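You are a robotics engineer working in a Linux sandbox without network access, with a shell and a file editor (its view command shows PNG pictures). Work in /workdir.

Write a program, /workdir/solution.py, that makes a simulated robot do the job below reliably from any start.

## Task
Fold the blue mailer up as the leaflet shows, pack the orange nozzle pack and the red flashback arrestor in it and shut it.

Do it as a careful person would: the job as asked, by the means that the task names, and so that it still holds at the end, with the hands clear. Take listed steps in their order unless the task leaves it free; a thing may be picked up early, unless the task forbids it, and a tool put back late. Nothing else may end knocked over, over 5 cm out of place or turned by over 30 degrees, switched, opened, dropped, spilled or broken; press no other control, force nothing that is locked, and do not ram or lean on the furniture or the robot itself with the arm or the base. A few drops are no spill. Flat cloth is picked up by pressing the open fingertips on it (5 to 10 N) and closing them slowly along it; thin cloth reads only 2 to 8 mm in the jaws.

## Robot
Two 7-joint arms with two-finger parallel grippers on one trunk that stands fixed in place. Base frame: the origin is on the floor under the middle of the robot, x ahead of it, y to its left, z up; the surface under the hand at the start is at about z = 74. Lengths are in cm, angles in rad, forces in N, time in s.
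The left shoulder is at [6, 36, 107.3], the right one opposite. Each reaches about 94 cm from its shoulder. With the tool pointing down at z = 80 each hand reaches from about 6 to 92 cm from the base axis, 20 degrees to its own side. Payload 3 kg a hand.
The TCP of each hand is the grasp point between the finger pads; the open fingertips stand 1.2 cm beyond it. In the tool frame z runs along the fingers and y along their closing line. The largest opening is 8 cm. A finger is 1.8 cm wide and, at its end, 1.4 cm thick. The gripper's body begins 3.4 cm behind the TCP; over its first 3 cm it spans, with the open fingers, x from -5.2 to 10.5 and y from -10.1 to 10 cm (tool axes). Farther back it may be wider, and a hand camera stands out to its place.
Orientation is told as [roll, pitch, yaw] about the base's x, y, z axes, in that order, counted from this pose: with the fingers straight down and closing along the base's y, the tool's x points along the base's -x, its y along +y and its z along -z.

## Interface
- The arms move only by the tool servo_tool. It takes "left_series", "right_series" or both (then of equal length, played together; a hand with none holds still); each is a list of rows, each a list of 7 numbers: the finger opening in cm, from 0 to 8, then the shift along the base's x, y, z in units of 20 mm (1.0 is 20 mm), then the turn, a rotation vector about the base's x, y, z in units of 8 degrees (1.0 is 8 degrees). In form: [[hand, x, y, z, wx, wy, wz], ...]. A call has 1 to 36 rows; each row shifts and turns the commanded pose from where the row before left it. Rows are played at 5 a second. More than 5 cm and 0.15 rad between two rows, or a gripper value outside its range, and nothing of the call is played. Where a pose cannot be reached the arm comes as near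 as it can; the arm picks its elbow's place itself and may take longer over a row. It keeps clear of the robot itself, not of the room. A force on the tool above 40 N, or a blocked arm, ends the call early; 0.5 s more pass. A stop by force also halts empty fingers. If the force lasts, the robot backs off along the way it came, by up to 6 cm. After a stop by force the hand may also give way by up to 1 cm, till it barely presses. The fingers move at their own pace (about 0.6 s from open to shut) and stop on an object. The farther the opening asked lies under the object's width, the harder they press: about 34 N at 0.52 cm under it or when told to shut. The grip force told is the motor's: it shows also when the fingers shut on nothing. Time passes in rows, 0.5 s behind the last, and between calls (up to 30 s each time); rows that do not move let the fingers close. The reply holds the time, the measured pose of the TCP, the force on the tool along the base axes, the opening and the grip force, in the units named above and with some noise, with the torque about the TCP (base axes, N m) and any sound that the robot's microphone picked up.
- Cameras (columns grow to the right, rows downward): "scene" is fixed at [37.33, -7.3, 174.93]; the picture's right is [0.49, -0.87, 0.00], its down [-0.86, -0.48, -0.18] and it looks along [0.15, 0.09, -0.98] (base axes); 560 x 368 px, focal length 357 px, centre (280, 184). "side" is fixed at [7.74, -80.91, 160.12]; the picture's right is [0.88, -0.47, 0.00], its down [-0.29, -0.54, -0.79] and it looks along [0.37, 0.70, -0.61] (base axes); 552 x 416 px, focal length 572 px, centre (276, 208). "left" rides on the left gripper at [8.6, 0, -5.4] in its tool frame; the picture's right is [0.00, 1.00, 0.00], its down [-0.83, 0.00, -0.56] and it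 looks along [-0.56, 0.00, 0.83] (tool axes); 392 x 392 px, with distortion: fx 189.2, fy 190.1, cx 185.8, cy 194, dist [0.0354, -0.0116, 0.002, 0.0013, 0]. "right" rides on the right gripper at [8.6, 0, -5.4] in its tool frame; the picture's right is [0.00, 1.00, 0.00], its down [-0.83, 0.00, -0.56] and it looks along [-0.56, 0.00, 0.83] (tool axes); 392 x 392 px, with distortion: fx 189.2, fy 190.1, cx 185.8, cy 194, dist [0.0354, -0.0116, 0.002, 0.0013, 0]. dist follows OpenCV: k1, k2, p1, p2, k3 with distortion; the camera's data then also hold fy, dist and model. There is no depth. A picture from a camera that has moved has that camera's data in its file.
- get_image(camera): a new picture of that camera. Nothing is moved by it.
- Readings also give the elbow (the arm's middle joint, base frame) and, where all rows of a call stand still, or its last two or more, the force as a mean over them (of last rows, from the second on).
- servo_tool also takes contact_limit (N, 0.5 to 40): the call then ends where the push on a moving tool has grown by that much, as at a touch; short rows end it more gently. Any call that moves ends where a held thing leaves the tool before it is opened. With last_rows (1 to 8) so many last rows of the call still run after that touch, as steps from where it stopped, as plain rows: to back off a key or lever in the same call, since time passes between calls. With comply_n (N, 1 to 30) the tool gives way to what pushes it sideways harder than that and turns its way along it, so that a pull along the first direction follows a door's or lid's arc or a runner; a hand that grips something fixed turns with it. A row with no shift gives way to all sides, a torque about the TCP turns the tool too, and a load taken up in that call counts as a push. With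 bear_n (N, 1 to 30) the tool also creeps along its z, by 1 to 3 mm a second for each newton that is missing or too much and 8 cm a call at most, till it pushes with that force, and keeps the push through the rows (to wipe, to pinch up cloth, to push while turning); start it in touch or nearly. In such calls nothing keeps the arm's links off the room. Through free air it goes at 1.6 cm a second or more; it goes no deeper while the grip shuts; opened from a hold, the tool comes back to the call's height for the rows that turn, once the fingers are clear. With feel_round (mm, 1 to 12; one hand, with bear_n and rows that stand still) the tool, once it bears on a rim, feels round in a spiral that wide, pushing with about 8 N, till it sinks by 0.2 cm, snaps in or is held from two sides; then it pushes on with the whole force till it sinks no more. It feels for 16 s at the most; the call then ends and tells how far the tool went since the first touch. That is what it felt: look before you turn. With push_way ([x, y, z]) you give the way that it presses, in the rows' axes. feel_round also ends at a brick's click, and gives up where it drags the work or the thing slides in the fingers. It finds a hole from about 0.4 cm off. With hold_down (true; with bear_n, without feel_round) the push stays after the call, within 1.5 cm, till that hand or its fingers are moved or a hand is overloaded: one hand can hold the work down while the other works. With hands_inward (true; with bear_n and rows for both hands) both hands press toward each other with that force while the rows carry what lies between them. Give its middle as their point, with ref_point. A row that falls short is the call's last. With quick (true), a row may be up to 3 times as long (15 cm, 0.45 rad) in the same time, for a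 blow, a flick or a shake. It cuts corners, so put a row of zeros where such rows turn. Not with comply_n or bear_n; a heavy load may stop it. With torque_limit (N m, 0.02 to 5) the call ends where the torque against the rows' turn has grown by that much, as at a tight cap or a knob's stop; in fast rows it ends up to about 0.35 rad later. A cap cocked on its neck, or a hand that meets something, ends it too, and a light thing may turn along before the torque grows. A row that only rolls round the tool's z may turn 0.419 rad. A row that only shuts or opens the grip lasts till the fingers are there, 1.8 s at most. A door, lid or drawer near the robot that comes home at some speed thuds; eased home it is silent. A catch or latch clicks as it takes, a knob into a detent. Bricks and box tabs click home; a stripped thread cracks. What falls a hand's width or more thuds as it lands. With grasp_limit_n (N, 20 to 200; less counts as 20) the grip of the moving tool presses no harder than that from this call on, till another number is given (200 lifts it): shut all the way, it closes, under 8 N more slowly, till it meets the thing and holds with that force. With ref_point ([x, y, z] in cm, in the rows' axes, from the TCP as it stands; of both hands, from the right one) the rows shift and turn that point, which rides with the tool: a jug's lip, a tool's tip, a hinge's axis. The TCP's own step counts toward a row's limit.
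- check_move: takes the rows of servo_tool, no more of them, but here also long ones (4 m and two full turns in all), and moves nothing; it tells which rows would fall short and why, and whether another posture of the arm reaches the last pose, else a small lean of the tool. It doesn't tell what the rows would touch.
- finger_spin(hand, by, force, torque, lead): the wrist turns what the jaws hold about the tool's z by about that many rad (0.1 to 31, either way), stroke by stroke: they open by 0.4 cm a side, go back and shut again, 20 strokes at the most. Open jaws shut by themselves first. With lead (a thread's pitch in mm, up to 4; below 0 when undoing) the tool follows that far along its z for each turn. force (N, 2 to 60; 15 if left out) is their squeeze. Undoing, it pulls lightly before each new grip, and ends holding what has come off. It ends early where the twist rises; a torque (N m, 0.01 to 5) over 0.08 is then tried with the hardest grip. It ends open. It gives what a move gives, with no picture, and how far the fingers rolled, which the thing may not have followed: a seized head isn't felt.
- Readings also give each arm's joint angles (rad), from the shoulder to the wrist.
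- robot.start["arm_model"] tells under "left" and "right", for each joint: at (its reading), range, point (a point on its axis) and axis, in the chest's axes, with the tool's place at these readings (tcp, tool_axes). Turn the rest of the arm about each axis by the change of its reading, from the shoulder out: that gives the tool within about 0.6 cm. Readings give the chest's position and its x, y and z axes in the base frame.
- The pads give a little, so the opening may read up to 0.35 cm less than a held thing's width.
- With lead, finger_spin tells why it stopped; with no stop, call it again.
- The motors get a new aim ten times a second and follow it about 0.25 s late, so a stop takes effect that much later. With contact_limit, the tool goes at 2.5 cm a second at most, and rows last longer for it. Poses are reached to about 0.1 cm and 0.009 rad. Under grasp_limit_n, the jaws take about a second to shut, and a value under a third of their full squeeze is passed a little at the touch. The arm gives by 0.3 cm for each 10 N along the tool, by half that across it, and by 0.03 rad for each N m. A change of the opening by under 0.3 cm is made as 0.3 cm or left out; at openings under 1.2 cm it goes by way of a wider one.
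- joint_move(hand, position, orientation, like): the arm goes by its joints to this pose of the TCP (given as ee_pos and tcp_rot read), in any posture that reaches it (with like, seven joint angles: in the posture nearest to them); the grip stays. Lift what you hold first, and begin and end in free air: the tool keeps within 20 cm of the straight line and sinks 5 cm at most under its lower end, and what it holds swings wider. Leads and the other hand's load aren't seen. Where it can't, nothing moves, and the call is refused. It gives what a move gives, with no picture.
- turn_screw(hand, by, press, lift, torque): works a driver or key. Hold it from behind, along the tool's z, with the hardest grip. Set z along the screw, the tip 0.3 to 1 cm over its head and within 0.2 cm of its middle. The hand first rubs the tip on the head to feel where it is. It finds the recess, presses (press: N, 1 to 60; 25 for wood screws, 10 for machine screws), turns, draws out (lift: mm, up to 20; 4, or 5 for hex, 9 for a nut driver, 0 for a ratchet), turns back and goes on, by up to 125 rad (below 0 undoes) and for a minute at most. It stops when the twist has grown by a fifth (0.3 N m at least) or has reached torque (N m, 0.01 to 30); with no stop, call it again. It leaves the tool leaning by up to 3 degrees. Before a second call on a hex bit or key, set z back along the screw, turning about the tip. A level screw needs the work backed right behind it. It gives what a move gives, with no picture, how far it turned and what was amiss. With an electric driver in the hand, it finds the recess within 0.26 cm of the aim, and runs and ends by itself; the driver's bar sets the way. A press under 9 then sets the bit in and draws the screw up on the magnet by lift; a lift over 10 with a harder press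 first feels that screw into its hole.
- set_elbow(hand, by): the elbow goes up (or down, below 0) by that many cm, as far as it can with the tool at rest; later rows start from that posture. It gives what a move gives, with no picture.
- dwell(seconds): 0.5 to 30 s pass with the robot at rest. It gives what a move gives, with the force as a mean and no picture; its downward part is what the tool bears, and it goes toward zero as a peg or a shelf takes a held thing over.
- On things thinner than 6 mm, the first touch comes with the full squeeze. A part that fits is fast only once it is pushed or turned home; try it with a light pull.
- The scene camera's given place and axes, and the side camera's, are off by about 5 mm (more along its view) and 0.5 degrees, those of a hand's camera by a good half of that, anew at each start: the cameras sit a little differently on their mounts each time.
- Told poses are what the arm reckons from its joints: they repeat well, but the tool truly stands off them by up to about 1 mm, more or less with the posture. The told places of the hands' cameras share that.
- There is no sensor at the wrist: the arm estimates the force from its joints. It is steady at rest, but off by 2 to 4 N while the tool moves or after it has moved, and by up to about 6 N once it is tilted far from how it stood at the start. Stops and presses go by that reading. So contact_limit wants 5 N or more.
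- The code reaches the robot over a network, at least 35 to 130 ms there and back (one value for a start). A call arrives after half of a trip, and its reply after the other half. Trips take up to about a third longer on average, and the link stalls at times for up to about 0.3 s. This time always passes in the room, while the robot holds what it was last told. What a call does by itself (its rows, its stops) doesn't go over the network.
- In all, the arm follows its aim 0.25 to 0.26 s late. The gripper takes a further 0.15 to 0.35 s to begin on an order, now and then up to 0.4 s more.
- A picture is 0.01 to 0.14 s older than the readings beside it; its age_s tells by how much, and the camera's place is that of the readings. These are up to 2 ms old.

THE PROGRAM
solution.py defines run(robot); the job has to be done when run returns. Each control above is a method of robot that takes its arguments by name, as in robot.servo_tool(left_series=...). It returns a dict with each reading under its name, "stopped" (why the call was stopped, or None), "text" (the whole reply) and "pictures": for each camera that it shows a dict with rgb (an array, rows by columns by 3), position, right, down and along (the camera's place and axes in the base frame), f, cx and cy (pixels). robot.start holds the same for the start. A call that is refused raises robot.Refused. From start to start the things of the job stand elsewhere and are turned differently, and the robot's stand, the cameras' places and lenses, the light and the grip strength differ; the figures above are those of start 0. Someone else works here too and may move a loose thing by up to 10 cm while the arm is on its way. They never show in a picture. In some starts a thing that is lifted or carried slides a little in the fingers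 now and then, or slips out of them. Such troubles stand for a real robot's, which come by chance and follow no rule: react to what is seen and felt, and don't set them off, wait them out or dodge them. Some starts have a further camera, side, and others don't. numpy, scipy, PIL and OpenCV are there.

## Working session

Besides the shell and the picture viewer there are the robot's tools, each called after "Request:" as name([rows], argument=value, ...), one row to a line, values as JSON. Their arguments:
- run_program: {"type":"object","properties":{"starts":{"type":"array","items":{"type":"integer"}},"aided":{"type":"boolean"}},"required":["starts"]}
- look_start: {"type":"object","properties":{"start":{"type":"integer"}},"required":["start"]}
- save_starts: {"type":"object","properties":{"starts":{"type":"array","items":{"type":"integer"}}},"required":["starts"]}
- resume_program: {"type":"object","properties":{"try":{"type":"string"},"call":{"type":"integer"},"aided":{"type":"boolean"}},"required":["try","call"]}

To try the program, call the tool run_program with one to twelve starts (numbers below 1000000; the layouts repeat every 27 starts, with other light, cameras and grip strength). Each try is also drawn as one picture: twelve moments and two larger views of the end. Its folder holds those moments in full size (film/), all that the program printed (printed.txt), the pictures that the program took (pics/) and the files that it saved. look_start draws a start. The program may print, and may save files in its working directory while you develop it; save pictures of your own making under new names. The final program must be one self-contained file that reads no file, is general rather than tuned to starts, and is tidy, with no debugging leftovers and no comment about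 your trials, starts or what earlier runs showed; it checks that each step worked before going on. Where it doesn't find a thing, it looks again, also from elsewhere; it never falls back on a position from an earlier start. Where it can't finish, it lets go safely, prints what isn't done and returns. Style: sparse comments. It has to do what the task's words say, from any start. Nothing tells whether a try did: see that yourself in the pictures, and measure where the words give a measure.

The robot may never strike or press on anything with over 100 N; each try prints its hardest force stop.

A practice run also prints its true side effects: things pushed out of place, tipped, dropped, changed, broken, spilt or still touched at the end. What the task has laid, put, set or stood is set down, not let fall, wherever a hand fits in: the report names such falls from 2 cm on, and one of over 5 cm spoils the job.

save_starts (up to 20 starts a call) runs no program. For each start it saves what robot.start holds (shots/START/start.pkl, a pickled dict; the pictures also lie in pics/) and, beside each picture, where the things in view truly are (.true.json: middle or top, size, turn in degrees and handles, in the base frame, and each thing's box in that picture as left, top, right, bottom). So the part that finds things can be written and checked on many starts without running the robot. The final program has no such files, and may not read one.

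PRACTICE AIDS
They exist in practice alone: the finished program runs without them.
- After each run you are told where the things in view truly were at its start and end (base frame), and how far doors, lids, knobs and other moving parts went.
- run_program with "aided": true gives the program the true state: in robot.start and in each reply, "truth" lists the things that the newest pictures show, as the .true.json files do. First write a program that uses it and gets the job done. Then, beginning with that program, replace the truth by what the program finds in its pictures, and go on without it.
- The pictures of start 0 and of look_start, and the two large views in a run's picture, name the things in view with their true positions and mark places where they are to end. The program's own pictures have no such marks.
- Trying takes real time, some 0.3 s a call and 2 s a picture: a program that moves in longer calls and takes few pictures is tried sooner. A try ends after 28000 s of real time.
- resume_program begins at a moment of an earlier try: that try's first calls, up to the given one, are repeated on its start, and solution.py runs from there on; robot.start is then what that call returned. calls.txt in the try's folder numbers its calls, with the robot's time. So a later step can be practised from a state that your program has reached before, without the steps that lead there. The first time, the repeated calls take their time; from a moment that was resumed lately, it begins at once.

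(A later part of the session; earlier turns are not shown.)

```bash
cd /workdir; for s in 056_start127 056_start105 056_start116 056_start122 055_start100 055_start110 055_start114; do echo "#### $s"; awk '/^== 2/{exit} {print}' runs/$s/marks.txt | grep -v -E 'has_moved|survey|close|slide_away' | head -34 | cut -c1-150; done
```

```text
#### 056_start127
[0] start @48.4,-4.2,-0.1 y0 ora[ 6.8 43.4  0.8] y-119 t0 red[  6.7 -23.1   0.9] y-128 t0
== 0 lift the lid off the table call 6 clock 7 real 10
[28] prime_back_wall:675 B=26 Lid=59 lW=6
[29] prime_back_wall:676 B=4 lW=1
   look:575 share 0.84 n2 0.9s x-0.02 y-0.15 yaw-0.32 B5(4) Lid23(64)
== 1 fold the back wall up call 33 clock 65 real 63
[34] park:532 Lid=18
[42] scoop_lid:702 B=36 Lid=52 lW=13
[43] pinch:639 g0.72/8.01 B=42 Lid=41 @48.1,-4.1,-0.1 y2
[44] back_wall:713 B=75 Lid=47 lW=25
[45] back_wall:714 lF35 Lid=64 lW=34
[46] back_wall:715 lF32
[47] back_wall:716 B=46 Lid=32 lW=18
[48] lift_off:623 B=37 Lid=19 lW=0 @43.9,-4.8,0.8 y2 t4
[50] hold_down:619 F=4 @43.9,-4.7,0.4 y2 t4
[51] tilt:722 NOTE stopped in row 13 (right hand): the force on the tool passed its limit at 43 N (the readings are from after the stop); the command 
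[52] tilt:722 NOTE stopped in row 6 (right hand): the force on the tool passed its limit at 45 N (the readings are from after the stop); the commande
TROUBLE tilt:722 stopped in row 6 (right hand): the force on the tool passed its limit at 45 N (the readings are from after the stop); the commanded p
[53] retreat:651 F=8 B=32 Lid=14 lW=10 @41.2,-4.7,-0.1 y10
   look:575 share 0.87 n2 2.4s x-0.00 y-0.21 yaw+0.02 B33(32) Lid46(46) F9(8)
[70] scoop_lid:702 B=54 Lid=22
[71] pinch:639 g0.27/7.98 B=67 Lid=5 lW=2
[72] back_wall:713 B=135 Lid=-40
[73] back_wall:714 B=161 Lid=-66 lBe=-77 rBe=-77
[75] back_wall:716 B=86 Lid=-28 lBe=-44 rBe=-44
[77] hold_down:615 lW=-1
[78] hold_down:619 F=0
[79] tilt:722 F=59 Lid=-64 @38.4,-5.4,5.3 y11 t59
[81] tilt:722 F=30 Lid=-36 @40.6,-5.0,3.1 y11 t30
[82] lift_off:623 lW=3 @39.9,-5.0,3.2 y7 t30
[83] tilt:722 B=92 Lid=-33 lW=-1 @42.2,-4.9,0.0 y11
[85] back_wall:730 lW=6
   look:575 share 0.90 n2 2.2s x+0.05 y-0.20 yaw+0.20 B91(91) Lid58(57) F29(30)
#### 056_start105
[0] start @57.5,13.0,-0.1 y0 ora[ 8.8 31.3  0.8] y162 t0 red[  8.5 -28.8   0.9] y-77 t0
== 0 lift the lid off the table call 6 clock 6 real 10
   look:575 share 0.89 n2 1.0s x-0.03 y+0.06 yaw-0.25 B0(0) Lid-0(-0)
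[44] prime_back_wall:674 @57.1,13.1,-0.1 y1
[45] prime_back_wall:675 B=28 Lid=57 lW=7
[46] prime_back_wall:676 B=6 lW=1
   look:575 share 0.83 n2 1.0s x+0.02 y+0.07 yaw+0.05 B7(6) Lid28(63)
== 1 fold the back wall up call 50 clock 98 real 96
[58] scoop_lid:701 Lid=22
[59] scoop_lid:702 F=3 B=35 Lid=50 lW=15 @57.1,13.1,0.2 y1 t3
[60] pinch:639 g0.53/7.99 B=52 Lid=27 lW=8 @57.0,13.2,-0.1 y1
[61] back_wall:713 lF27 B=84 Lid=34 lW=22
[62] back_wall:714 lF36 B=80 Lid=54 lW=33
[63] back_wall:715 lF35
[64] back_wall:716 Lid=-17 lW=1
[65] lift_off:623 B=55 Lid=3 @54.2,13.0,0.5 y0 t2
[68] tilt:722 NOTE stopped in row 19 (right hand): the force on the tool passed its limit at 40 N (the readings are from after the stop); the command 
[69] tilt:722 rF36 @52.9,13.4,4.1 y2 t43
[70] tilt:722 NOTE stopped in row 4 (right hand): the force on the tool passed its limit at 40 N (the readings are from after the stop); the commande 
[71] tilt:722 NOTE stopped in row 8 (right hand): the force on the tool passed its limit at 41 N (the readings are from after the stop); the commande 
TROUBLE tilt:722 stopped in row 8 (right hand): the force on the tool passed its limit at 41 N (the readings are from after the stop); the commanded p
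[72] retreat:651 F=32 B=64 Lid=-3 lW=11 @53.2,13.7,3.8 y9 t34
[73] draw_back:627 F=22 B=29 @53.0,14.9,0.0 y27
[78] views_from:543 Lid=-10
   look:575 share 0.88 n2 2.8s x-0.05 y+0.10 yaw+0.51 B29(29) Lid18(18) F22(22)
[89] scoop_lid:702 B=66 Lid=-0
[90] pinch:639 g0.26/7.97 B=72 lW=1
[91] back_wall:713 B=131 Lid=-34
[92] back_wall:714 B=159 Lid=-63 lBe=-71 rBe=-71
[93] back_wall:715 lBe=-74 rBe=-74
[94] back_wall:716 B=84 Lid=-25 lBe=-42 rBe=-42
[96] back_wall:730 Lid=-30 lW=6
   look:575 share 0.88 n2 2.3s x-0.02 y+0.06 yaw+0.11 B84(84) Lid55(55) F22(22)
#### 056_start116
[0] start @57.5,8.0,-0.1 y0 ora[ 5.7 34.5  0.8] y72 t0 red[  6.2 -37.    0.9] y-111 t0
== 0 lift the lid off the table call 6 clock 6 real 11
[18] prime_back_wall:675 Lid=9
   look:575 share 0.90 n2 1.0s x+0.04 y+0.09 yaw-0.12 B0(-0) Lid9(9)
[34] prime_back_wall:674 @57.2,8.2,-0.1 y1
[35] prime_back_wall:675 B=32 Lid=53 lW=7
[36] prime_back_wall:676 B=8 lW=1
   look:575 share 0.80 n2 0.9s x-0.02 y+0.08 yaw+0.23 B8(8) Lid28(61)
== 1 fold the back wall up call 40 clock 76 real 83
[48] scoop_lid:701 Lid=20
[49] scoop_lid:702 B=40 Lid=45 lW=13
[50] pinch:639 g0.27/8.00 B=56 Lid=17 lW=-0 @56.1,8.0,-0.1 y3
[51] back_wall:713 B=78 Lid=39 lW=18
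[52] back_wall:714 lF28 B=72 Lid=62 lW=31
[53] back_wall:715 lF27
[54] back_wall:716 B=69 Lid=-8 lW=0
[55] lift_off:623 B=50 Lid=6 @54.2,8.0,0.8 y1 t4
[57] hold_down:619 F=5
[58] tilt:722 NOTE stopped in row 19 (right hand): the force on the tool passed its limit at 42 N (the readings are from after the stop); the command 
[59] tilt:722 rF38 @52.6,8.5,4.3 y4 t45
[60] tilt:722 NOTE stopped in row 2 (right hand): the force on the tool passed its limit at 40 N (the readings are from after the stop); the commande
[61] tilt:722 rF36
[62] tilt:722 rF38 F=48 B=77 Lid=-41 @52.6,8.5,4.6 y4 t49
[63] back_wall:725 rF38
[64] tilt:722 F=28 B=70 Lid=-18 @54.3,8.3,2.9 y2 t28
[65] lift_off:623 B=56 Lid=-4 @51.9,8.0,3.0 y-1 t28
[66] tilt:722 F=26 B=52 Lid=3 @53.6,8.1,0.6 y-1 t4
[68] back_wall:730 B=45 Lid=-4 lW=8 @53.0,8.1,0.6 y1 t4
[69] draw_back:627 B=34 Lid=-9 @52.2,8.6,0.0 y6
   look:575 share 0.75 n2 2.4s x-0.04 y+0.06 yaw-0.09 B34(34) Lid25(25) F25(25)
[81] scoop_lid:702 B=67 Lid=1 lW=13
[82] pinch:639 g0.27/8.00 B=73 Lid=-2 lW=1
[83] back_wall:713 B=130 Lid=-33
[84] back_wall:714 B=158 Lid=-62 lBe=-67 rBe=-67
#### 056_start122
[0] start @57.5,8.0,-0.1 y0 ora[10.1 36.5  0.8] y163 t0 red[  8.9 -33.    0.9] y-104 t0
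== 0 lift the lid off the table call 6 clock 6 real 9
[18] prime_back_wall:675 NOTE stopped in row 13 (right hand): the force on the tool passed its limit at 40 N (the readings are from after the stop); t
   look:575 share 0.91 n2 0.9s x-0.02 y-0.04 yaw-0.31 B-1(-0) Lid11(10)
[37] prime_back_wall:675 B=31 Lid=54 lW=6
[38] prime_back_wall:676 B=8 lW=1
   look:575 share 0.83 n2 0.9s x-0.04 y-0.01 yaw-0.22 B8(8) Lid28(62)
== 1 fold the back wall up call 42 clock 79 real 83
[49] scoop_lid:699 Lid=21
[51] scoop_lid:702 B=40 Lid=46 lW=11
[52] pinch:639 g0.55/8.01 B=50 Lid=30 lW=8 @57.2,8.2,-0.1 y2
[53] back_wall:713 B=82 Lid=38 lW=22
[54] back_wall:714 lF32 B=79 Lid=56 lW=33
[55] back_wall:715 lF29
[56] back_wall:716 Lid=-16 lW=1
[57] lift_off:623 B=54 Lid=4 @54.2,8.1,0.5 y0 t2
[59] hold_down:619 F=3
[60] tilt:722 NOTE stopped in row 17 (right hand): the force on the tool passed its limit at 40 N (the readings are from after the stop); the command 
[61] tilt:722 NOTE stopped in row 7 (right hand): the force on the tool passed its limit at 40 N (the readings are from after the stop); the commande 
TROUBLE tilt:722 stopped in row 7 (right hand): the force on the tool passed its limit at 40 N (the readings are from after the stop); the commanded p
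[62] retreat:651 F=23 B=62 Lid=6 lW=13 @53.4,8.4,2.8 y3 t25
[63] draw_back:627 F=16 B=30 @52.9,9.5,0.0 y16
[64] lift_off:623 Lid=-3
   look:575 share 0.84 n2 2.6s x-0.00 y+0.05 yaw-0.35 B30(30) Lid27(27) F15(16)
[89] scoop_lid:702 B=63 Lid=7
[90] pinch:639 g0.26/7.99 B=71 Lid=0 lW=1
[91] back_wall:713 B=131 Lid=-34
[92] back_wall:714 B=160 Lid=-63 lBe=-72 rBe=-72
[93] back_wall:715 lBe=-75 rBe=-75
[94] back_wall:716 B=85 Lid=-26 lBe=-42 rBe=-42
[96] hold_down:615 F=12
[97] hold_down:619 F=0
[98] tilt:722 F=62 Lid=-64 @50.0,8.8,5.4 y16 t62
[100] tilt:722 F=32 Lid=-38 @52.2,9.4,3.3 y15 t32
#### 055_start100
[0] start @48.4,-4.2,-0.1 y0 ora[ 6.8 43.4  0.8] y-119 t0 red[  6.7 -23.1   0.9] y-128 t0
== 0 lift the lid off the table call 6 clock 6 real 10
[28] prime_back_wall:663 B=8
   look:564 share 0.95 n2 0.9s x+0.16 y+0.01 yaw-0.43 B8(8) Lid6(6)
== 1 fold the back wall up call 33 clock 62 real 82
[42] scoop_lid:683 @48.5,-4.4,-0.1 y-2
[43] pinch:628 g0.00/7.99
TROUBLE pinch:630 the fingers have no card between them
   look:564 share 0.94 n2 2.4s x+0.14 y+0.01 yaw+0.40 B10(9) Lid7(7) F-1(0)
[62] pinch:628 g0.00/7.97
TROUBLE pinch:630 the fingers have no card between them
   look:564 share 0.94 n2 2.4s x+0.18 y-0.01 yaw-0.22 B11(10) Lid9(9) F-1(0)
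[79] scoop_lid:682 B=11
[81] pinch:628 g0.00/7.99
TROUBLE pinch:630 the fingers have no card between them
   look:564 share 0.94 n2 2.5s x+0.15 y-0.02 yaw-0.37 B13(11) Lid10(11) F0(0)
[100] pinch:628 g0.00/7.99
TROUBLE pinch:630 the fingers have no card between them
   look:564 share 0.94 n2 2.3s x+0.12 y-0.01 yaw-0.37 B13(11) Lid10(11) F-0(0)
TROUBLE - could not fold the back wall up
== end call 115 clock 226 real 399 F=0 B=11 Lid=-0 T=0 lFe=0 lBe=-0 lO=0 lT=-0 lI=-0 lW=1 rFe=0 rBe=-0 rO=0 rT=-0 rI=-0 rW=-0
#### 055_start110
[0] start @52.5,-2.0,-0.1 y0 ora[ 9.3 37.2  0.8] y-107 t0 red[  7.4 -28.4   0.9] y-170 t0
== 0 lift the lid off the table call 6 clock 6 real 11
[18] prime_back_wall:663 B=46 Lid=14 lW=8
[19] prime_back_wall:664 B=11 lW=1
   look:564 share 0.95 n2 0.9s x+0.16 y-0.09 yaw+0.24 B11(11) Lid10(25)
== 1 fold the back wall up call 23 clock 44 real 61
[31] scoop_lid:682 Lid=-1
[32] scoop_lid:683 NOTE stopped in row 9 (right hand): the force on the tool passed its limit at 40 N (the readings are from after the stop); the comm
[35] pinch:628 g0.00/8.01
TROUBLE pinch:630 the fingers have no card between them
   look:564 share 0.93 n2 2.4s x+0.09 y-0.09 yaw+0.26 B17(16) Lid16(16) F-1(0)
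[53] scoop_lid:683 B=59 Lid=9 lW=7
[54] pinch:628 g0.27/7.99 B=64 lW=1
[55] back_wall:694 B=128 Lid=-31
[56] back_wall:695 B=157 Lid=-61 lBe=-64 rBe=-64
[57] back_wall:696 lBe=-70 rBe=-70
[58] back_wall:697 B=82 Lid=-23 lBe=-39 rBe=-39
[59] lift_off:612 @52.4,-2.1,0.0 y2
[60] hold_down:604 B=86 Lid=-26
[62] tilt:703 F=62 B=82 Lid=-62 @49.2,-2.1,5.4 y2 t63
[64] tilt:703 F=33 B=84 Lid=-37 @51.6,-2.0,3.3 y2 t33
[66] tilt:703 B=90 Lid=-30 @53.0,-2.1,0.0 y1
   look:564 share 0.88 n2 2.4s x+0.03 y-0.00 yaw+0.29 B89(89) Lid59(59) F30(33)
#### 055_start114
[0] start @57.5,3.0,-0.1 y0 ora[ 8.6 34.2  0.8] y-114 t0 red[ 10.5 -34.    0.9] y50 t0
== 0 lift the lid off the table call 6 clock 6 real 12
[18] prime_back_wall:663 B=45 Lid=14 lW=8
[19] prime_back_wall:664 B=10 lW=1
   look:564 share 0.94 n2 0.9s x-0.01 y+0.02 yaw+0.10 B11(10) Lid9(25)
== 1 fold the back wall up call 23 clock 43 real 64
[30] scoop_lid:681 Lid=-1
[32] scoop_lid:683 B=58 Lid=9 lW=7 @57.1,3.1,0.0 y1
[33] pinch:628 g0.27/7.99 B=63 lW=-0
[34] back_wall:694 B=131 Lid=-35
[35] back_wall:695 B=160 Lid=-65 lBe=-74 rBe=-74
[36] back_wall:696 lBe=-76 rBe=-76
[37] back_wall:697 B=84 Lid=-25 lBe=-43 rBe=-43
[41] tilt:703 F=59 Lid=-62 @54.1,3.1,5.3 y1 t60
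[43] tilt:703 F=30 Lid=-35 @56.4,3.2,3.1 y1 t31
[45] tilt:703 B=91 Lid=-32 @58.2,3.0,0.0 y1
   look:564 share 0.95 n2 2.2s x+0.05 y+0.04 yaw-0.18 B90(90) Lid58(58) F30(30)
```

```bash
cd /workdir; cat dev/lg.py; ls runs/056_start105; grep -n -A22 'def prime_back_wall' runs/055_start110/solution.py 2>/dev/null || grep -n -A22 'def prime_back_wall' dev/job_old.py
```

```text
"""lg.py RUN a b [keys]: per-call poses in the true box frame"""
import sys,glob,pickle,numpy as np
np.set_printoptions(precision=2,suppress=True,linewidth=220)
log=pickle.load(open(sorted(glob.glob(f'/workdir/runs/{sys.argv[1]}*/log.pkl'))[-1],'rb')); keys=sys.argv[4].split(',') if len(sys.argv)>4 else []
for e in log:
    if int(sys.argv[2])<=e['n']<=int(sys.argv[3]):
        R,t=e['floor']; t=np.r_[t[:2],74]
        print(e['n'],e['tag'],' '.join('%s%s g%.2f F%s'%(h[0],R.T@(e['pose'][h][0]-t),e['g'][h],np.round(e['F'][h]).astype(int)) for h in('left','right')),{k:e['ang'].get(k) for k in keys} if keys else '',*([e['q'][h] for h in('left','right')] if len(sys.argv)>5 else []))
calls.txt
film
film.png
log.pkl
looks.pkl
marks.txt
pics
printed.txt
solution.py
states.pkl
647:    def prime_back_wall(self):
648-        """Lifts the lid by the rear edge of its left wing, so that a finger fits under it."""
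649-        rig = self.rig
650-        self.hold_down(RIGHT, -4.2, 0, upright(back=22))
651-        R = turn('z', 25) @ sideways(LEFT, 35)
652-        corner = tip(R, 0, vec(-0.95, -0.3, -1))
653-
654-        def at(a, push, lift=0.07):
655-            r = 17.0 - push
656-            return vec(HALF_X + r * cos(a), 10.4, lift + (r + PIVOT) * sin(a)) - corner, R, 0
657-
658-        rig.move({LEFT: [(at(0, -1, 14)[0] + vec(-4, 6, 0), R, 0), at(0, -1, 3)]}, step=4)
659-        for height, step in ((0.6, 1), (0.25, 0.08), (0.09, 0.08)):
660-            rig.move({LEFT: at(0, -0.7, height)}, step=step, rest=1)
661-            rig.trim(LEFT)
662-        rig.move({LEFT: at(0, 0.6)}, step=0.2)
663-        rig.move({LEFT: [at(a, 0.6) for a in steps(2, 56, 4)]}, step=1.2)
664-        rig.move({LEFT: [at(a, 0.6) for a in steps(52, 40, 4)] + [at(36, -1.2, 0), (at(36, -1.5)[0] + vec(0, 9, 3),)]}, step=1.5)
665-        self.lift_off(RIGHT)
666-
667-    @staticmethod
668-    def on_wing(wall, lid, tilt=0.0):
669-        """Left hand on the lid's wing, for these angles of the back wall to the floor, and of lid and floor to the table."""
```

```bash
cd /workdir; echo 105; python3 dev/lg.py 056_start105 21 29 B,Lid; python3 dev/lg.py 056_start105 42 46 B,Lid;echo 116; python3 dev/lg.py 056_start116 15 19 B,Lid; echo 111;  python3 dev/lg.py 056_start111 25 28 B,Lid; echo 127;  python3 dev/lg.py 056_start127 25 28 B,Lid; echo 110; python3 dev/lg.py 055_start110 15 18 B,Lid; echo 100;  python3 dev/lg.py 055_start100 25 28 B,Lid
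```

```text
105
22 hold_down:619 l[ 0.38 22.01 27.  ] g7.99 F[ 0 -1  2] r[-3.93  0.14  1.72] g7.97 F[-1 -2 13] {'B': -0.0, 'Lid': -0.0}
23 prime_back_wall:670 l[25.3  11.08  4.69] g0.00 F[0 2 1] r[-3.93  0.14  1.73] g7.97 F[-2 -2 13] {'B': -0.0, 'Lid': -0.0}
24 prime_back_wall:672 l[25.02 11.14  2.22] g0.00 F[2 1 3] r[-3.92  0.14  1.72] g7.97 F[-1 -2 13] {'B': -0.0, 'Lid': -0.0}
25 prime_back_wall:672 l[25.   11.08  1.71] g0.00 F[-1  1  2] r[-3.92  0.14  1.72] g7.97 F[-1 -2 13] {'B': -0.0, 'Lid': -0.0}
26 prime_back_wall:672 l[25.01 10.97  1.66] g0.00 F[1 1 2] r[-3.92  0.15  1.72] g7.97 F[-1 -2 13] {'B': -0.0, 'Lid': -0.0}
27 prime_back_wall:674 l[24.31 10.86  1.77] g0.00 F[11  3 -1] r[-3.84  0.13  1.73] g7.99 F[-3 -3 13] {'B': 0.3, 'Lid': 0.3}
28 prime_back_wall:675 l[13.66 10.75 15.18] g0.00 F[1 4 3] r[-3.8   0.15  1.72] g7.99 F[-1 -2 12] {'B': 0.1, 'Lid': -0.2}
29 prime_back_wall:676 l[23.11 19.63 14.96] g0.00 F[ 2 -1  2] r[-3.79  0.16  1.72] g7.97 F[-2 -1 12] {'B': 0.1, 'Lid': -0.2}
42 prime_back_wall:672 l[25.17 10.94  1.76] g0.00 F[1 2 2] r[-3.79  0.1   1.74] g7.94 F[ 0 -4  9] {'B': 0.1, 'Lid': -0.1}
43 prime_back_wall:672 l[25.18 10.92  1.57] g0.00 F[-1  2  2] r[-3.79  0.11  1.74] g7.94 F[ 0 -4  9] {'B': 0.1, 'Lid': -0.1}
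44 prime_back_wall:674 l[24.28 11.16  1.66] g0.00 F[11  2  1] r[-3.67  0.19  1.73] g7.94 F[-3 -3 10] {'B': 0.3, 'Lid': 0.3}
45 prime_back_wall:675 l[13.81 11.05 15.27] g0.00 F[4 3 0] r[-3.66  0.2   1.74] g7.97 F[-3 -3 10] {'B': 27.7, 'Lid': 56.7}
46 prime_back_wall:676 l[23.13 19.98 15.01] g0.00 F[0 0 1] r[-3.62  0.2   1.73] g7.97 F[-2 -2  9] {'B': 6.1, 'Lid': 56.7}
116
15 prime_back_wall:672 l[25.1  10.98  1.75] g0.00 F[-3  1  1] r[-3.77 -0.02  1.76] g8.00 F[-2 -2 13] {'B': -0.0, 'Lid': -0.0}
16 prime_back_wall:672 l[25.09 11.09  1.66] g0.00 F[-2  1  1] r[-3.77 -0.02  1.76] g8.00 F[-2 -3 13] {'B': -0.0, 'Lid': -0.0}
17 prime_back_wall:674 l[24.43 10.85  1.67] g0.00 F[ 7  4 -1] r[-3.71  0.08  1.73] g8.00 F[-4 -2 14] {'B': 0.1, 'Lid': 0.2}
18 prime_back_wall:675 l[13.78 10.62 15.25] g0.00 F[-2  0 -1] r[-3.71  0.    1.72] g8.00 F[-4 -1 13] {'B': -0.0, 'Lid': 9.0}
19 prime_back_wall:676 l[23.28 19.58 15.02] g0.00 F[-2  1 -2] r[-3.7   0.01  1.72] g8.00 F[-4 -1 13] {'B': -0.0, 'Lid': 9.0}
111
25 prime_back_wall:672 l[25.19 10.86  1.74] g0.00 F[-1  0  1] r[-3.8  -0.02  1.75] g8.00 F[-1 -3 13] {'B': -0.0, 'Lid': -0.0}
26 prime_back_wall:672 l[25.19 10.87  1.56] g0.00 F[ 0 -1  0] r[-3.8  -0.02  1.75] g8.00 F[-1 -3 13] {'B': -0.0, 'Lid': -0.0}
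27 prime_back_wall:674 l[24.41 10.57  1.69] g0.00 F[8 2 0] r[-3.83  0.01  1.73] g8.00 F[-4 -4 14] {'B': 0.1, 'Lid': 0.3}
28 prime_back_wall:675 l[13.81 10.48 15.22] g0.00 F[ 0  0 -1] r[-3.81  0.03  1.73] g8.00 F[-4 -3 13] {'B': -0.0, 'Lid': 8.7}
127
25 prime_back_wall:672 l[25.14 10.83  1.76] g0.00 F[0 0 1] r[-3.79 -0.24  1.74] g7.98 F[-1 -3 17] {'B': -0.0, 'Lid': -0.0}
26 prime_back_wall:672 l[25.1  10.82  1.7 ] g0.00 F[0 0 2] r[-3.79 -0.24  1.74] g7.98 F[-1 -3 17] {'B': -0.0, 'Lid': -0.0}
27 prime_back_wall:674 l[24.42 10.61  1.58] g0.00 F[7 3 1] r[-3.79 -0.13  1.75] g7.98 F[-1 -4 18] {'B': 0.0, 'Lid': 0.0}
28 prime_back_wall:675 l[13.79 10.69 15.18] g0.00 F[3 4 1] r[-3.81 -0.12  1.75] g7.98 F[-1 -3 18] {'B': 26.4, 'Lid': 59.0}
110
15 prime_back_wall:660 l[25.3  10.81  1.81] g0.00 F[1 0 2] r[-3.64 -0.07  1.72] g8.01 F[-3 -5 16] {'B': -0.0, 'Lid': -0.0}
16 prime_back_wall:660 l[25.24 10.79  1.64] g0.00 F[2 1 1] r[-3.64 -0.07  1.73] g8.01 F[-1 -2 15] {'B': -0.0, 'Lid': -0.0}
17 prime_back_wall:662 l[24.28 10.96  1.67] g0.00 F[10  2  1] r[-3.7  -0.06  1.72] g8.01 F[-4 -4 16] {'B': 0.2, 'Lid': 0.1}
18 prime_back_wall:663 l[16.97 10.95 15.47] g0.00 F[7 3 3] r[-3.61 -0.06  1.74] g8.01 F[-4 -4 16] {'B': 45.5, 'Lid': 14.0}
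100
25 prime_back_wall:660 l[25.21 11.02  1.76] g0.00 F[1 1 1] r[-3.69 -0.01  1.74] g8.00 F[-3 -3 16] {'B': -0.0, 'Lid': -0.0}
26 prime_back_wall:660 l[25.25 10.99  1.57] g0.00 F[1 0 2] r[-3.69 -0.01  1.74] g8.00 F[-3 -3 16] {'B': -0.0, 'Lid': -0.0}
27 prime_back_wall:662 l[24.22 11.23  1.66] g0.00 F[ 5 -1  1] r[-3.63  0.    1.74] g8.00 F[-4 -3 16] {'B': 0.0, 'Lid': -0.0}
28 prime_back_wall:663 l[16.88 10.8  15.3 ] g0.00 F[ 2 -1 -1] r[-3.68  0.07  1.75] g8.00 F[-4 -2 15] {'B': 8.2, 'Lid': -1.9}
```

```bash
cd /workdir; python3 dev/lg.py 056_start127 69 83 B,Lid,F | cut -c1-170; python3 dev/lg.py 055_start114 32 38 B,Lid,F | cut -c1-170;  python3 dev/lg.py 056_start116 49 54 B,Lid,F | cut -c1-170; for s in 127 105 116 122; do echo "#### $s"; awk '/^== 2/{f=1} f{print}' runs/056_start$s/marks.txt | grep -E '^(==|TROUBLE)|NOTE|REFUSED' | cut -c1-170 | head -32; done
```

```text
69 scoop_lid:701 l[14.61 13.94  8.53] g6.39 F[2 1 2] r[-3.83 -0.17  1.76] g7.98 F[-3 -1 19] {'B': 31.8, 'Lid': 14.2, 'F': 7.9}
70 scoop_lid:702 l[10.49 12.48 13.13] g1.53 F[2 1 2] r[-3.82 -0.16  1.76] g7.98 F[-2 -2 19] {'B': 54.0, 'Lid': 22.4, 'F': 7.9}
71 pinch:639 l[10.8  12.53 13.38] g0.27 F[7 0 5] r[-3.82 -0.16  1.76] g7.98 F[-2 -1 19] {'B': 66.8, 'Lid': 5.4, 'F': 7.9}
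72 back_wall:713 l[ 0.98 12.52 12.35] g0.27 F[-2  4 16] r[-3.81 -0.16  1.76] g7.98 F[-2 -1 19] {'B': 134.7, 'Lid': -39.6, 'F': 7.9}
73 back_wall:714 l[-0.57 12.52  9.93] g0.27 F[-3  4 24] r[-3.8  -0.16  1.76] g7.98 F[-1 -1 18] {'B': 160.9, 'Lid': -65.8, 'F': 7.9}
74 back_wall:715 l[-0.56 12.52  9.91] g0.27 F[-3  4 23] r[-3.79 -0.17  1.76] g7.98 F[-1 -1 18] {'B': 161.1, 'Lid': -65.9, 'F': 7.9}
75 back_wall:716 l[10.58 12.51 13.  ] g0.27 F[0 3 9] r[-3.78 -0.16  1.76] g7.98 F[-1 -1 19] {'B': 86.2, 'Lid': -28.0, 'F': 7.9}
76 lift_off:623 l[10.74 12.4  12.99] g0.27 F[1 3 8] r[-3.87  0.02  3.21] g7.98 F[0 0 1] {'B': 86.1, 'Lid': -27.8, 'F': 7.9}
77 hold_down:615 l[10.67 12.49 12.99] g0.27 F[1 0 6] r[-8.44 -1.87  2.31] g7.98 F[-1 -1  0] {'B': 85.9, 'Lid': -27.4, 'F': 7.9}
78 hold_down:619 l[10.67 12.49 13.  ] g0.27 F[1 0 5] r[-8.4  -1.79  1.75] g7.98 F[ 1 -4 20] {'B': 85.8, 'Lid': -27.3, 'F': 0.0}
79 tilt:722 l[-1.12 12.58 21.94] g0.27 F[ 6 -2  2] r[-5.39 -1.77  1.75] g7.98 F[ 0 -3 20] {'B': 86.5, 'Lid': -64.0, 'F': 58.9}
80 back_wall:725 l[-1.13 12.6  21.93] g0.27 F[ 6 -2  2] r[-5.39 -1.77  1.75] g7.98 F[ 0 -3 20] {'B': 86.5, 'Lid': -64.0, 'F': 58.9}
81 tilt:722 l[ 3.79 12.58 19.57] g0.27 F[1 3 0] r[-7.59 -1.74  1.75] g7.98 F[ 0 -3 21] {'B': 86.3, 'Lid': -36.3, 'F': 29.9}
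82 lift_off:623 l[ 3.61 12.68 19.59] g0.27 F[2 1 1] r[-6.74 -2.48  5.13] g7.98 F[ 0  0 -2] {'B': 85.9, 'Lid': -35.7, 'F': 29.8}
83 tilt:722 l[ 9.96 12.6  13.01] g0.27 F[ 3  1 10] r[-9.18 -1.66  5.13] g7.98 F[ 1  0 -1] {'B': 92.2, 'Lid': -33.2, 'F': 29.8}
32 scoop_lid:683 l[11.59 12.29 12.77] g1.51 F[ 2  1 -1] r[-3.53  0.25  1.74] g7.99 F[-2 -2 11] {'B': 58.4, 'Lid': 8.6, 'F': 0.3}
33 pinch:628 l[11.64 12.31 12.75] g0.27 F[1 1 0] r[-3.52  0.26  1.73] g7.99 F[-2 -2 11] {'B': 63.1, 'Lid': 7.1, 'F': 0.3}
34 back_wall:694 l[ 1.38 12.38 12.33] g0.27 F[-2 -1 13] r[-3.61  0.27  1.74] g7.99 F[ 0 -1 10] {'B': 130.7, 'Lid': -35.0, 'F': 0.3}
35 back_wall:695 l[-0.27 12.4   9.69] g0.27 F[-4 -2 17] r[-3.61  0.28  1.74] g7.99 F[ 0 -1 10] {'B': 160.0, 'Lid': -65.1, 'F': 0.3}
36 back_wall:696 l[-0.25 12.41  9.65] g0.27 F[-4 -2 16] r[-3.59  0.29  1.74] g7.99 F[ 1  0 10] {'B': 160.4, 'Lid': -65.6, 'F': 0.3}
37 back_wall:697 l[10.78 12.35 12.72] g0.27 F[0 0 0] r[-3.58  0.29  1.74] g7.99 F[ 0 -1 11] {'B': 83.8, 'Lid': -24.7, 'F': 0.3}
38 lift_off:612 l[10.82 12.31 12.72] g0.27 F[-2 -1  0] r[-3.71  0.12  3.18] g7.99 F[ 1  2 -2] {'B': 83.6, 'Lid': -24.5, 'F': 0.3}
49 scoop_lid:702 l[10.38 12.59 13.01] g1.54 F[-2  2 -4] r[-3.8   0.01  1.8 ] g8.00 F[-2 -5 14] {'B': 40.1, 'Lid': 44.6, 'F': 1.9}
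50 pinch:639 l[12.19 12.71 13.09] g0.27 F[ 0  4 -1] r[-2.74  0.46  1.74] g8.00 F[-2 -3 13] {'B': 55.7, 'Lid': 16.8, 'F': 1.1}
51 back_wall:713 l[ 2.95 12.53 12.9 ] g1.12 F[ 2 -4 20] r[-2.75  0.47  1.79] g8.00 F[-2 -2 13] {'B': 77.9, 'Lid': 39.1, 'F': 1.1}
52 back_wall:714 l[ 1.37 12.34 10.41] g1.99 F[ 6 -7 27] r[-2.77  0.43  1.95] g8.00 F[-4  1 15] {'B': 72.2, 'Lid': 61.5, 'F': 1.1}
53 back_wall:715 l[ 1.43 12.27 10.37] g2.01 F[ 5 -7 26] r[-2.77  0.39  1.91] g7.98 F[-5  2 15] {'B': 72.1, 'Lid': 61.8, 'F': 1.1}
54 back_wall:716 l[11.8  12.75 12.64] g0.27 F[-5  4 -6] r[-2.84  0.43  1.79] g7.98 F[-3  0 13] {'B': 69.3, 'Lid': -8.3, 'F': 1.1}
#### 127
== 2 fold the front wall up call 89 clock 208 real 232
== 3 fold the left ears in call 105 clock 252 real 271
== 4 fold the right ears in call 124 clock 312 real 329
== 5 fold and lock the left side call 143 clock 371 real 384
[161] lock_side:864 NOTE heard: click, click g0.93/0.27 lT=80 lI=100
== 6 fold and lock the right side call 170 clock 429 real 462
[190] lock_side:871 NOTE heard: click, click g0.27/1.50 rT=82 rI=97
== 7 pack the nozzle pack call 200 clock 498 real 557
== 8 pack the flashback arrestor call 218 clock 530 real 580
[228] pack:988 NOTE heard: thud stopped in row 10 (right hand): the held thing left the tool; the commanded pose is now the measured one red[  8.1 -27.8   0.9] y-144 t120
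TROUBLE pack:988 stopped in row 10 (right hand): the held thing left the tool; the commanded pose is now the measured one
== 9 fold the wings and the tuck flap call 255 clock 590 real 618
TROUBLE squeeze_wing:1051 the wing is not folded
TROUBLE squeeze_wing:1051 the wing is not folded
TROUBLE squeeze_wing:1051 the wing is not folded
TROUBLE squeeze_wing:1051 the wing is not folded
TROUBLE - could not fold the wings and the tuck flap
== end call 348 clock 802 real 829 F=90 B=90 Lid=-32 T=60 lFe=90 lBe=90 lO=90 lT=88 lI=91 lW=103 rFe=90 rBe=90 rO=90 rT=86 rI=93 rW=63
#### 105
== 2 fold the front wall up call 100 clock 221 real 226
== 3 fold the left ears in call 116 clock 261 real 261
== 4 fold the right ears in call 135 clock 321 real 317
[146] ears:776 NOTE right hand out of reach, approached as far as the arm can: row 7 (row 7: the arm is stretched; short by 1.5 cm and 0.0 rad)
TROUBLE ears:776 a pose was out of reach
[148] draw_back:627 NOTE right hand out of reach, approached as far as the arm can: row 1 (row 1: the arm is stretched; short by 1.0 cm and 0.0 rad)
TROUBLE draw_back:627 a pose was out of reach
[161] ears:776 NOTE right hand out of reach, approached as far as the arm can: row 10 (row 10: the arm is stretched; short by 0.5 cm and 0.017 rad)
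TROUBLE ears:776 a pose was out of reach
[163] draw_back:627 NOTE right hand out of reach, approached as far as the arm can: row 1 (row 1: the arm is stretched; short by 1.2 cm and 0.0 rad)
TROUBLE draw_back:627 a pose was out of reach
[176] ears:776 NOTE right hand out of reach, approached as far as the arm can: row 11 (row 11: the arm is stretched; short by 2.3 cm and 0.122 rad)
TROUBLE ears:776 a pose was out of reach
[178] draw_back:627 NOTE right hand out of reach, approached as far as the arm can: row 1 (row 1: the arm is stretched; short by 1.2 cm and 0.0 rad)
TROUBLE draw_back:627 a pose was out of reach
[191] ears:776 NOTE right hand out of reach, approached as far as the arm can: row 11 (row 11: the arm is stretched; short by 2.4 cm and 0.122 rad)
TROUBLE ears:776 a pose was out of reach
[193] draw_back:627 NOTE right hand out of reach, approached as far as the arm can: row 1 (row 1: the arm is stretched; short by 1.2 cm and 0.0 rad)
TROUBLE draw_back:627 a pose was out of reach
TROUBLE - could not fold the right ears in
== end call 205 clock 460 real 421 F=81 B=84 Lid=-34 T=-0 lFe=94 lBe=95 lO=0 lT=-0 lI=0 lW=6 rFe=97 rBe=-42 rO=0 rT=-0 rI=0 rW=-0
#### 116
== 2 fold the front wall up call 92 clock 202 real 236
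== 3 fold the left ears in call 108 clock 241 real 272
== 4 fold the right ears in call 127 clock 299 real 328
== 5 fold and lock the left side call 146 clock 357 real 384
[166] lock_side:871 NOTE heard: click, click g1.50/0.29 B=88 lT=81 lI=98
== 6 fold and lock the right side call 176 clock 421 real 473
[196] lock_side:871 NOTE heard: click, click g0.29/1.52 rT=81 rI=98
== 7 pack the nozzle pack call 206 clock 485 real 560
== 8 pack the flashback arrestor call 224 clock 516 real 582
== 9 fold the wings and the tuck flap call 242 clock 549 real 603
== 10 lower the lid call 286 clock 664 real 756
== 11 shut the lid call 297 clock 696 real 779
== end call 316 clock 739 real 812 F=90 B=91 Lid=91 T=88 lFe=90 lBe=90 lO=90 lT=88 lI=91 lW=103 rFe=90 rBe=90 rO=90 rT=88 rI=91 rW=103
#### 122
== 2 fold the front wall up call 108 clock 233 real 247
== 3 fold the left ears in call 124 clock 272 real 281
== 4 fold the right ears in call 143 clock 331 real 336
== 5 fold and lock the left side call 162 clock 390 real 388
[182] lock_side:871 NOTE heard: click, click g1.50/0.29 B=88 lT=82 lI=97
== 6 fold and lock the right side call 192 clock 453 real 472
[212] lock_side:871 NOTE heard: click, click g0.29/1.52 rT=81 rI=98
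== 7 pack the nozzle pack call 222 clock 518 real 554
== 8 pack the flashback arrestor call 242 clock 549 real 576
== 9 fold the wings and the tuck flap call 264 clock 588 real 601
== 10 lower the lid call 305 clock 700 real 744
== 11 shut the lid call 316 clock 728 real 764
== end call 332 clock 768 real 794 F=90 B=91 Lid=91 T=89 lFe=90 lBe=90 lO=90 lT=88 lI=92 lW=103 rFe=90 rBe=90 rO=90 rT=86 rI=94 rW=103
```

```bash
cd /workdir; awk '/^== 8/{f=1} f{print}' runs/056_start127/marks.txt | cut -c1-170 | head -90; awk '/^== 9/{f=1} f{print}' runs/056_start122/marks.txt | cut -c1-170 | head -40
```

```text
== 8 pack the flashback arrestor call 218 clock 530 real 580
   packed nozzle pack [1.36 3.09 1.78]
   packed nozzle pack [1.36 3.09 1.78]
   close flashback arrestor [  6.02 -34.71  39.05] true [  5.55 -35.02] 40
   close flashback arrestor [  6.22 -34.52  38.78] true [  5.55 -35.02] 40
[226] take:952 g7.98/8.01
[227] take:954 g7.98/2.10
[228] pack:988 NOTE heard: thud stopped in row 10 (right hand): the held thing left the tool; the commanded pose is now the measured one red[  8.1 -27.8   0.9] y-144 t120
TROUBLE pack:988 stopped in row 10 (right hand): the held thing left the tool; the commanded pose is now the measured one
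   look:575 share 0.83 n2 0.4s x+0.07 y-0.17 yaw+0.16 Lid55(54)
   packed nozzle pack [1.37 3.08 1.96]
   packed nozzle pack [1.37 3.08 1.96]
   close flashback arrestor [  2.72 -28.48  23.89] true [  2.12 -28.72] 24
   close flashback arrestor [  2.91 -28.4   23.45] true [  2.12 -28.72] 24
[245] take:952 g7.98/7.98
[246] take:954 g7.98/2.13
[247] pack:988 red[  3.7 -22.9  11.2] y-168 t120
[248] pack:991 red[ 0.9 -3.7  9.3] y-168 t133
   has_moved:583 share 0.52 n1 0.2s x+0.19 y-0.20 yaw+0.41 
[250] set_down:966 red[ 1.  -3.6  1.6] y-168 t133
[251] set_down:969 red[ 1.1 -3.9  1.2] y-168 t120
   look:575 share 0.83 n2 0.5s x+0.10 y-0.20 yaw+0.16 Lid55(54)
   packed flashback arrestor [ 1.04 -4.47 -7.81]
== 9 fold the wings and the tuck flap call 255 clock 590 real 618
   packed nozzle pack [1.23 3.06 2.52]
   packed flashback arrestor [ 1.04 -4.47 -7.81]
[261] pinch:639 g7.98/0.27
[264] pinch:639 g0.27/0.27
[265] fold_tuck:1027 T=108
[267] fold_tuck:1029 T=60
[272] pinch:639 g0.27/0.27 lW=-0 @42.5,-4.9,0.0 y12
[273] twist_wing:1036 lW=83
[275] twist_wing:1038 lW=45
[278] squeeze_wing:1046 g0.00/0.27
[279] squeeze_wing:1048 g1.32/0.27 lW=160
[280] squeeze_wing:1049 g0.60/0.27 lW=172
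[281] twist_wing:1036 rW=84
[283] twist_wing:1038 rW=46
[284] twist_wing:1039 @42.5,-5.2,0.0 y13
[286] squeeze_wing:1046 g0.57/0.00
[287] squeeze_wing:1048 g0.57/1.38 rF27 rW=100 @42.6,-4.3,-0.1 y14 ora[-0.1  3.8  1.1] y-166 t0 red[ 0.9 -3.9  1.2] y-167 t120
[288] squeeze_wing:1049 g0.60/0.18 lF28 rF30 rW=118
TROUBLE squeeze_wing:1051 the wing is not folded
[289] retreat:651 lF27 rF27 rW=100
[290] draw_back:627 rW=63 @42.9,-5.6,-0.1 y15 ora[-0.3  3.8  1.1] y-164 t0 red[ 0.8 -3.9  1.2] y-166 t120
[292] retreat:651 lW=149
[293] draw_back:627 Lid=-39 lW=104
   look:575 share 0.84 n2 1.9s x+0.11 y-0.16 yaw-0.00 Lid52(51)
   packed nozzle pack [1.07 3.04 3.49]
   packed flashback arrestor [ 0.55 -4.45 -1.42]
[301] squeeze_wing:1046 g8.01/0.00
[302] squeeze_wing:1048 g8.01/1.32 rW=94 @42.7,-4.2,-0.1 y22 ora[-0.8  3.7  1.1] y-157 t0 red[ 1.2 -3.8  1.2] y-160 t120
[303] squeeze_wing:1049 g8.01/0.00 rW=92
TROUBLE squeeze_wing:1051 the wing is not folded
[304] retreat:651 Lid=-32 rW=87 @42.7,-3.8,-0.1 y24 red[ 1.3 -3.8  1.2] y-158 t120
[305] draw_back:627 rW=63
   look:575 share 0.82 n2 1.8s x+0.06 y-0.25 yaw-0.54 Lid58(58)
   packed nozzle pack [0.99 3.12 2.96]
   packed flashback arrestor [ 0.46 -4.36 -4.2 ]
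[316] squeeze_wing:1046 g8.01/0.00
[317] squeeze_wing:1048 g8.01/1.32 Lid=-36 rW=94 @41.8,-2.4,-0.1 y29 ora[-1.1  3.5  1.1] y-150 t0 red[ 1.7 -3.7  1.2] y-153 t120
[318] squeeze_wing:1049 g8.01/0.00
TROUBLE squeeze_wing:1051 the wing is not folded
[319] retreat:651 Lid=-33 rW=90 @41.8,-2.1,-0.1 y30 red[ 1.7 -3.6  1.2] y-151 t120
[320] draw_back:627 rW=63
   look:575 share 0.81 n2 1.9s x+0.06 y-0.23 yaw+0.13 Lid58(57)
   packed nozzle pack [1.04 3.16 3.88]
   packed flashback arrestor [ 0.54 -4.34 -4.36]
[331] squeeze_wing:1046 g8.01/0.00
[332] squeeze_wing:1048 g8.01/1.26 Lid=-37 rW=93 @40.8,-0.8,-0.1 y36 ora[-1.6  3.4  1.1] y-142 t0 red[ 2.1 -3.4  1.2] y-146 t120
[333] squeeze_wing:1049 g8.01/0.00
TROUBLE squeeze_wing:1051 the wing is not folded
[334] retreat:651 Lid=-32 rW=89 @40.7,-0.5,-0.1 y38
[335] draw_back:627 rW=63
   look:575 share 0.82 n2 1.9s x+0.14 y-0.18 yaw-0.38 Lid59(58)
TROUBLE - could not fold the wings and the tuck flap
== end call 348 clock 802 real 829 F=90 B=90 Lid=-32 T=60 lFe=90 lBe=90 lO=90 lT=88 lI=91 lW=103 rFe=90 rBe=90 rO=90 rT=86 rI=93 rW=63
== 9 fold the wings and the tuck flap call 264 clock 588 real 601
   packed nozzle pack [0.98 4.04 2.42]
   packed flashback arrestor [ 1.12 -3.58  3.51]
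[270] pinch:639 g7.96/0.26
[273] pinch:639 g0.26/0.26
[274] fold_tuck:1027 T=108
[276] fold_tuck:1029 B=91 T=60
[281] pinch:639 g0.26/0.26 lW=0
[282] twist_wing:1036 lW=83
[284] twist_wing:1038 lW=45
[287] squeeze_wing:1046 g0.00/0.26
[288] squeeze_wing:1048 g1.32/0.26 lW=160
[289] squeeze_wing:1049 g0.59/0.26 lW=172
[290] twist_wing:1036 rW=84
[292] twist_wing:1038 rW=46
[295] squeeze_wing:1046 g0.57/0.00 @53.5,9.3,0.0 y15
[296] squeeze_wing:1048 g0.59/1.34 rW=157 red[ 0.7 -3.7  1.1] y-167 t0
[297] squeeze_wing:1049 g0.59/0.62 rW=172
[298] flaps:1073 Lid=25 @53.6,9.5,0.0 y13
[300] flaps:1075 Lid=1
[301] free_wing:1057 lW=104 @53.6,9.9,-0.1 y12
[302] free_wing:1057 rW=103 ora[-0.6  3.7  1.1] y-167 t0 red[ 0.4 -3.8  1.2] y-169 t0
   look:575 share 0.81 n2 2.0s x+0.00 y-0.06 yaw-0.32 Lid93(91) T53(60)
== 10 lower the lid call 305 clock 700 real 744
   packed nozzle pack [0.64 3.1  4.99]
   packed flashback arrestor [ 0.52 -4.12 -9.89]
[310] lower_lid:1097 Lid=68
[312] lower_lid:1099 Lid=40
   look:575 share 0.73 n2 0.9s x+0.02 y-0.07 yaw-0.31 Lid133(131) T54(60) lW107(103)
== 11 shut the lid call 316 clock 728 real 764
   packed nozzle pack [-0.86  3.3  28.7 ]
   packed flashback arrestor [ -0.33  -3.68 -18.87]
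[323] shut:1124 Lid=59 T=70
[324] shut:1125 T=111
[325] shut:1126 Lid=71
[326] shut:1127 T=102
[327] shut:1128 Lid=90 T=89
   look:575 share 0.68 n2 1.3s x-0.00 y-0.01 yaw+0.13 Lid174(181) T85(89) lW107(103)
== end call 332 clock 768 real 794 F=90 B=91 Lid=91 T=89 lFe=90 lBe=90 lO=90 lT=88 lI=92 lW=103 rFe=90 rBe=90 rO=90 rT=86 rI=94 rW=103
```

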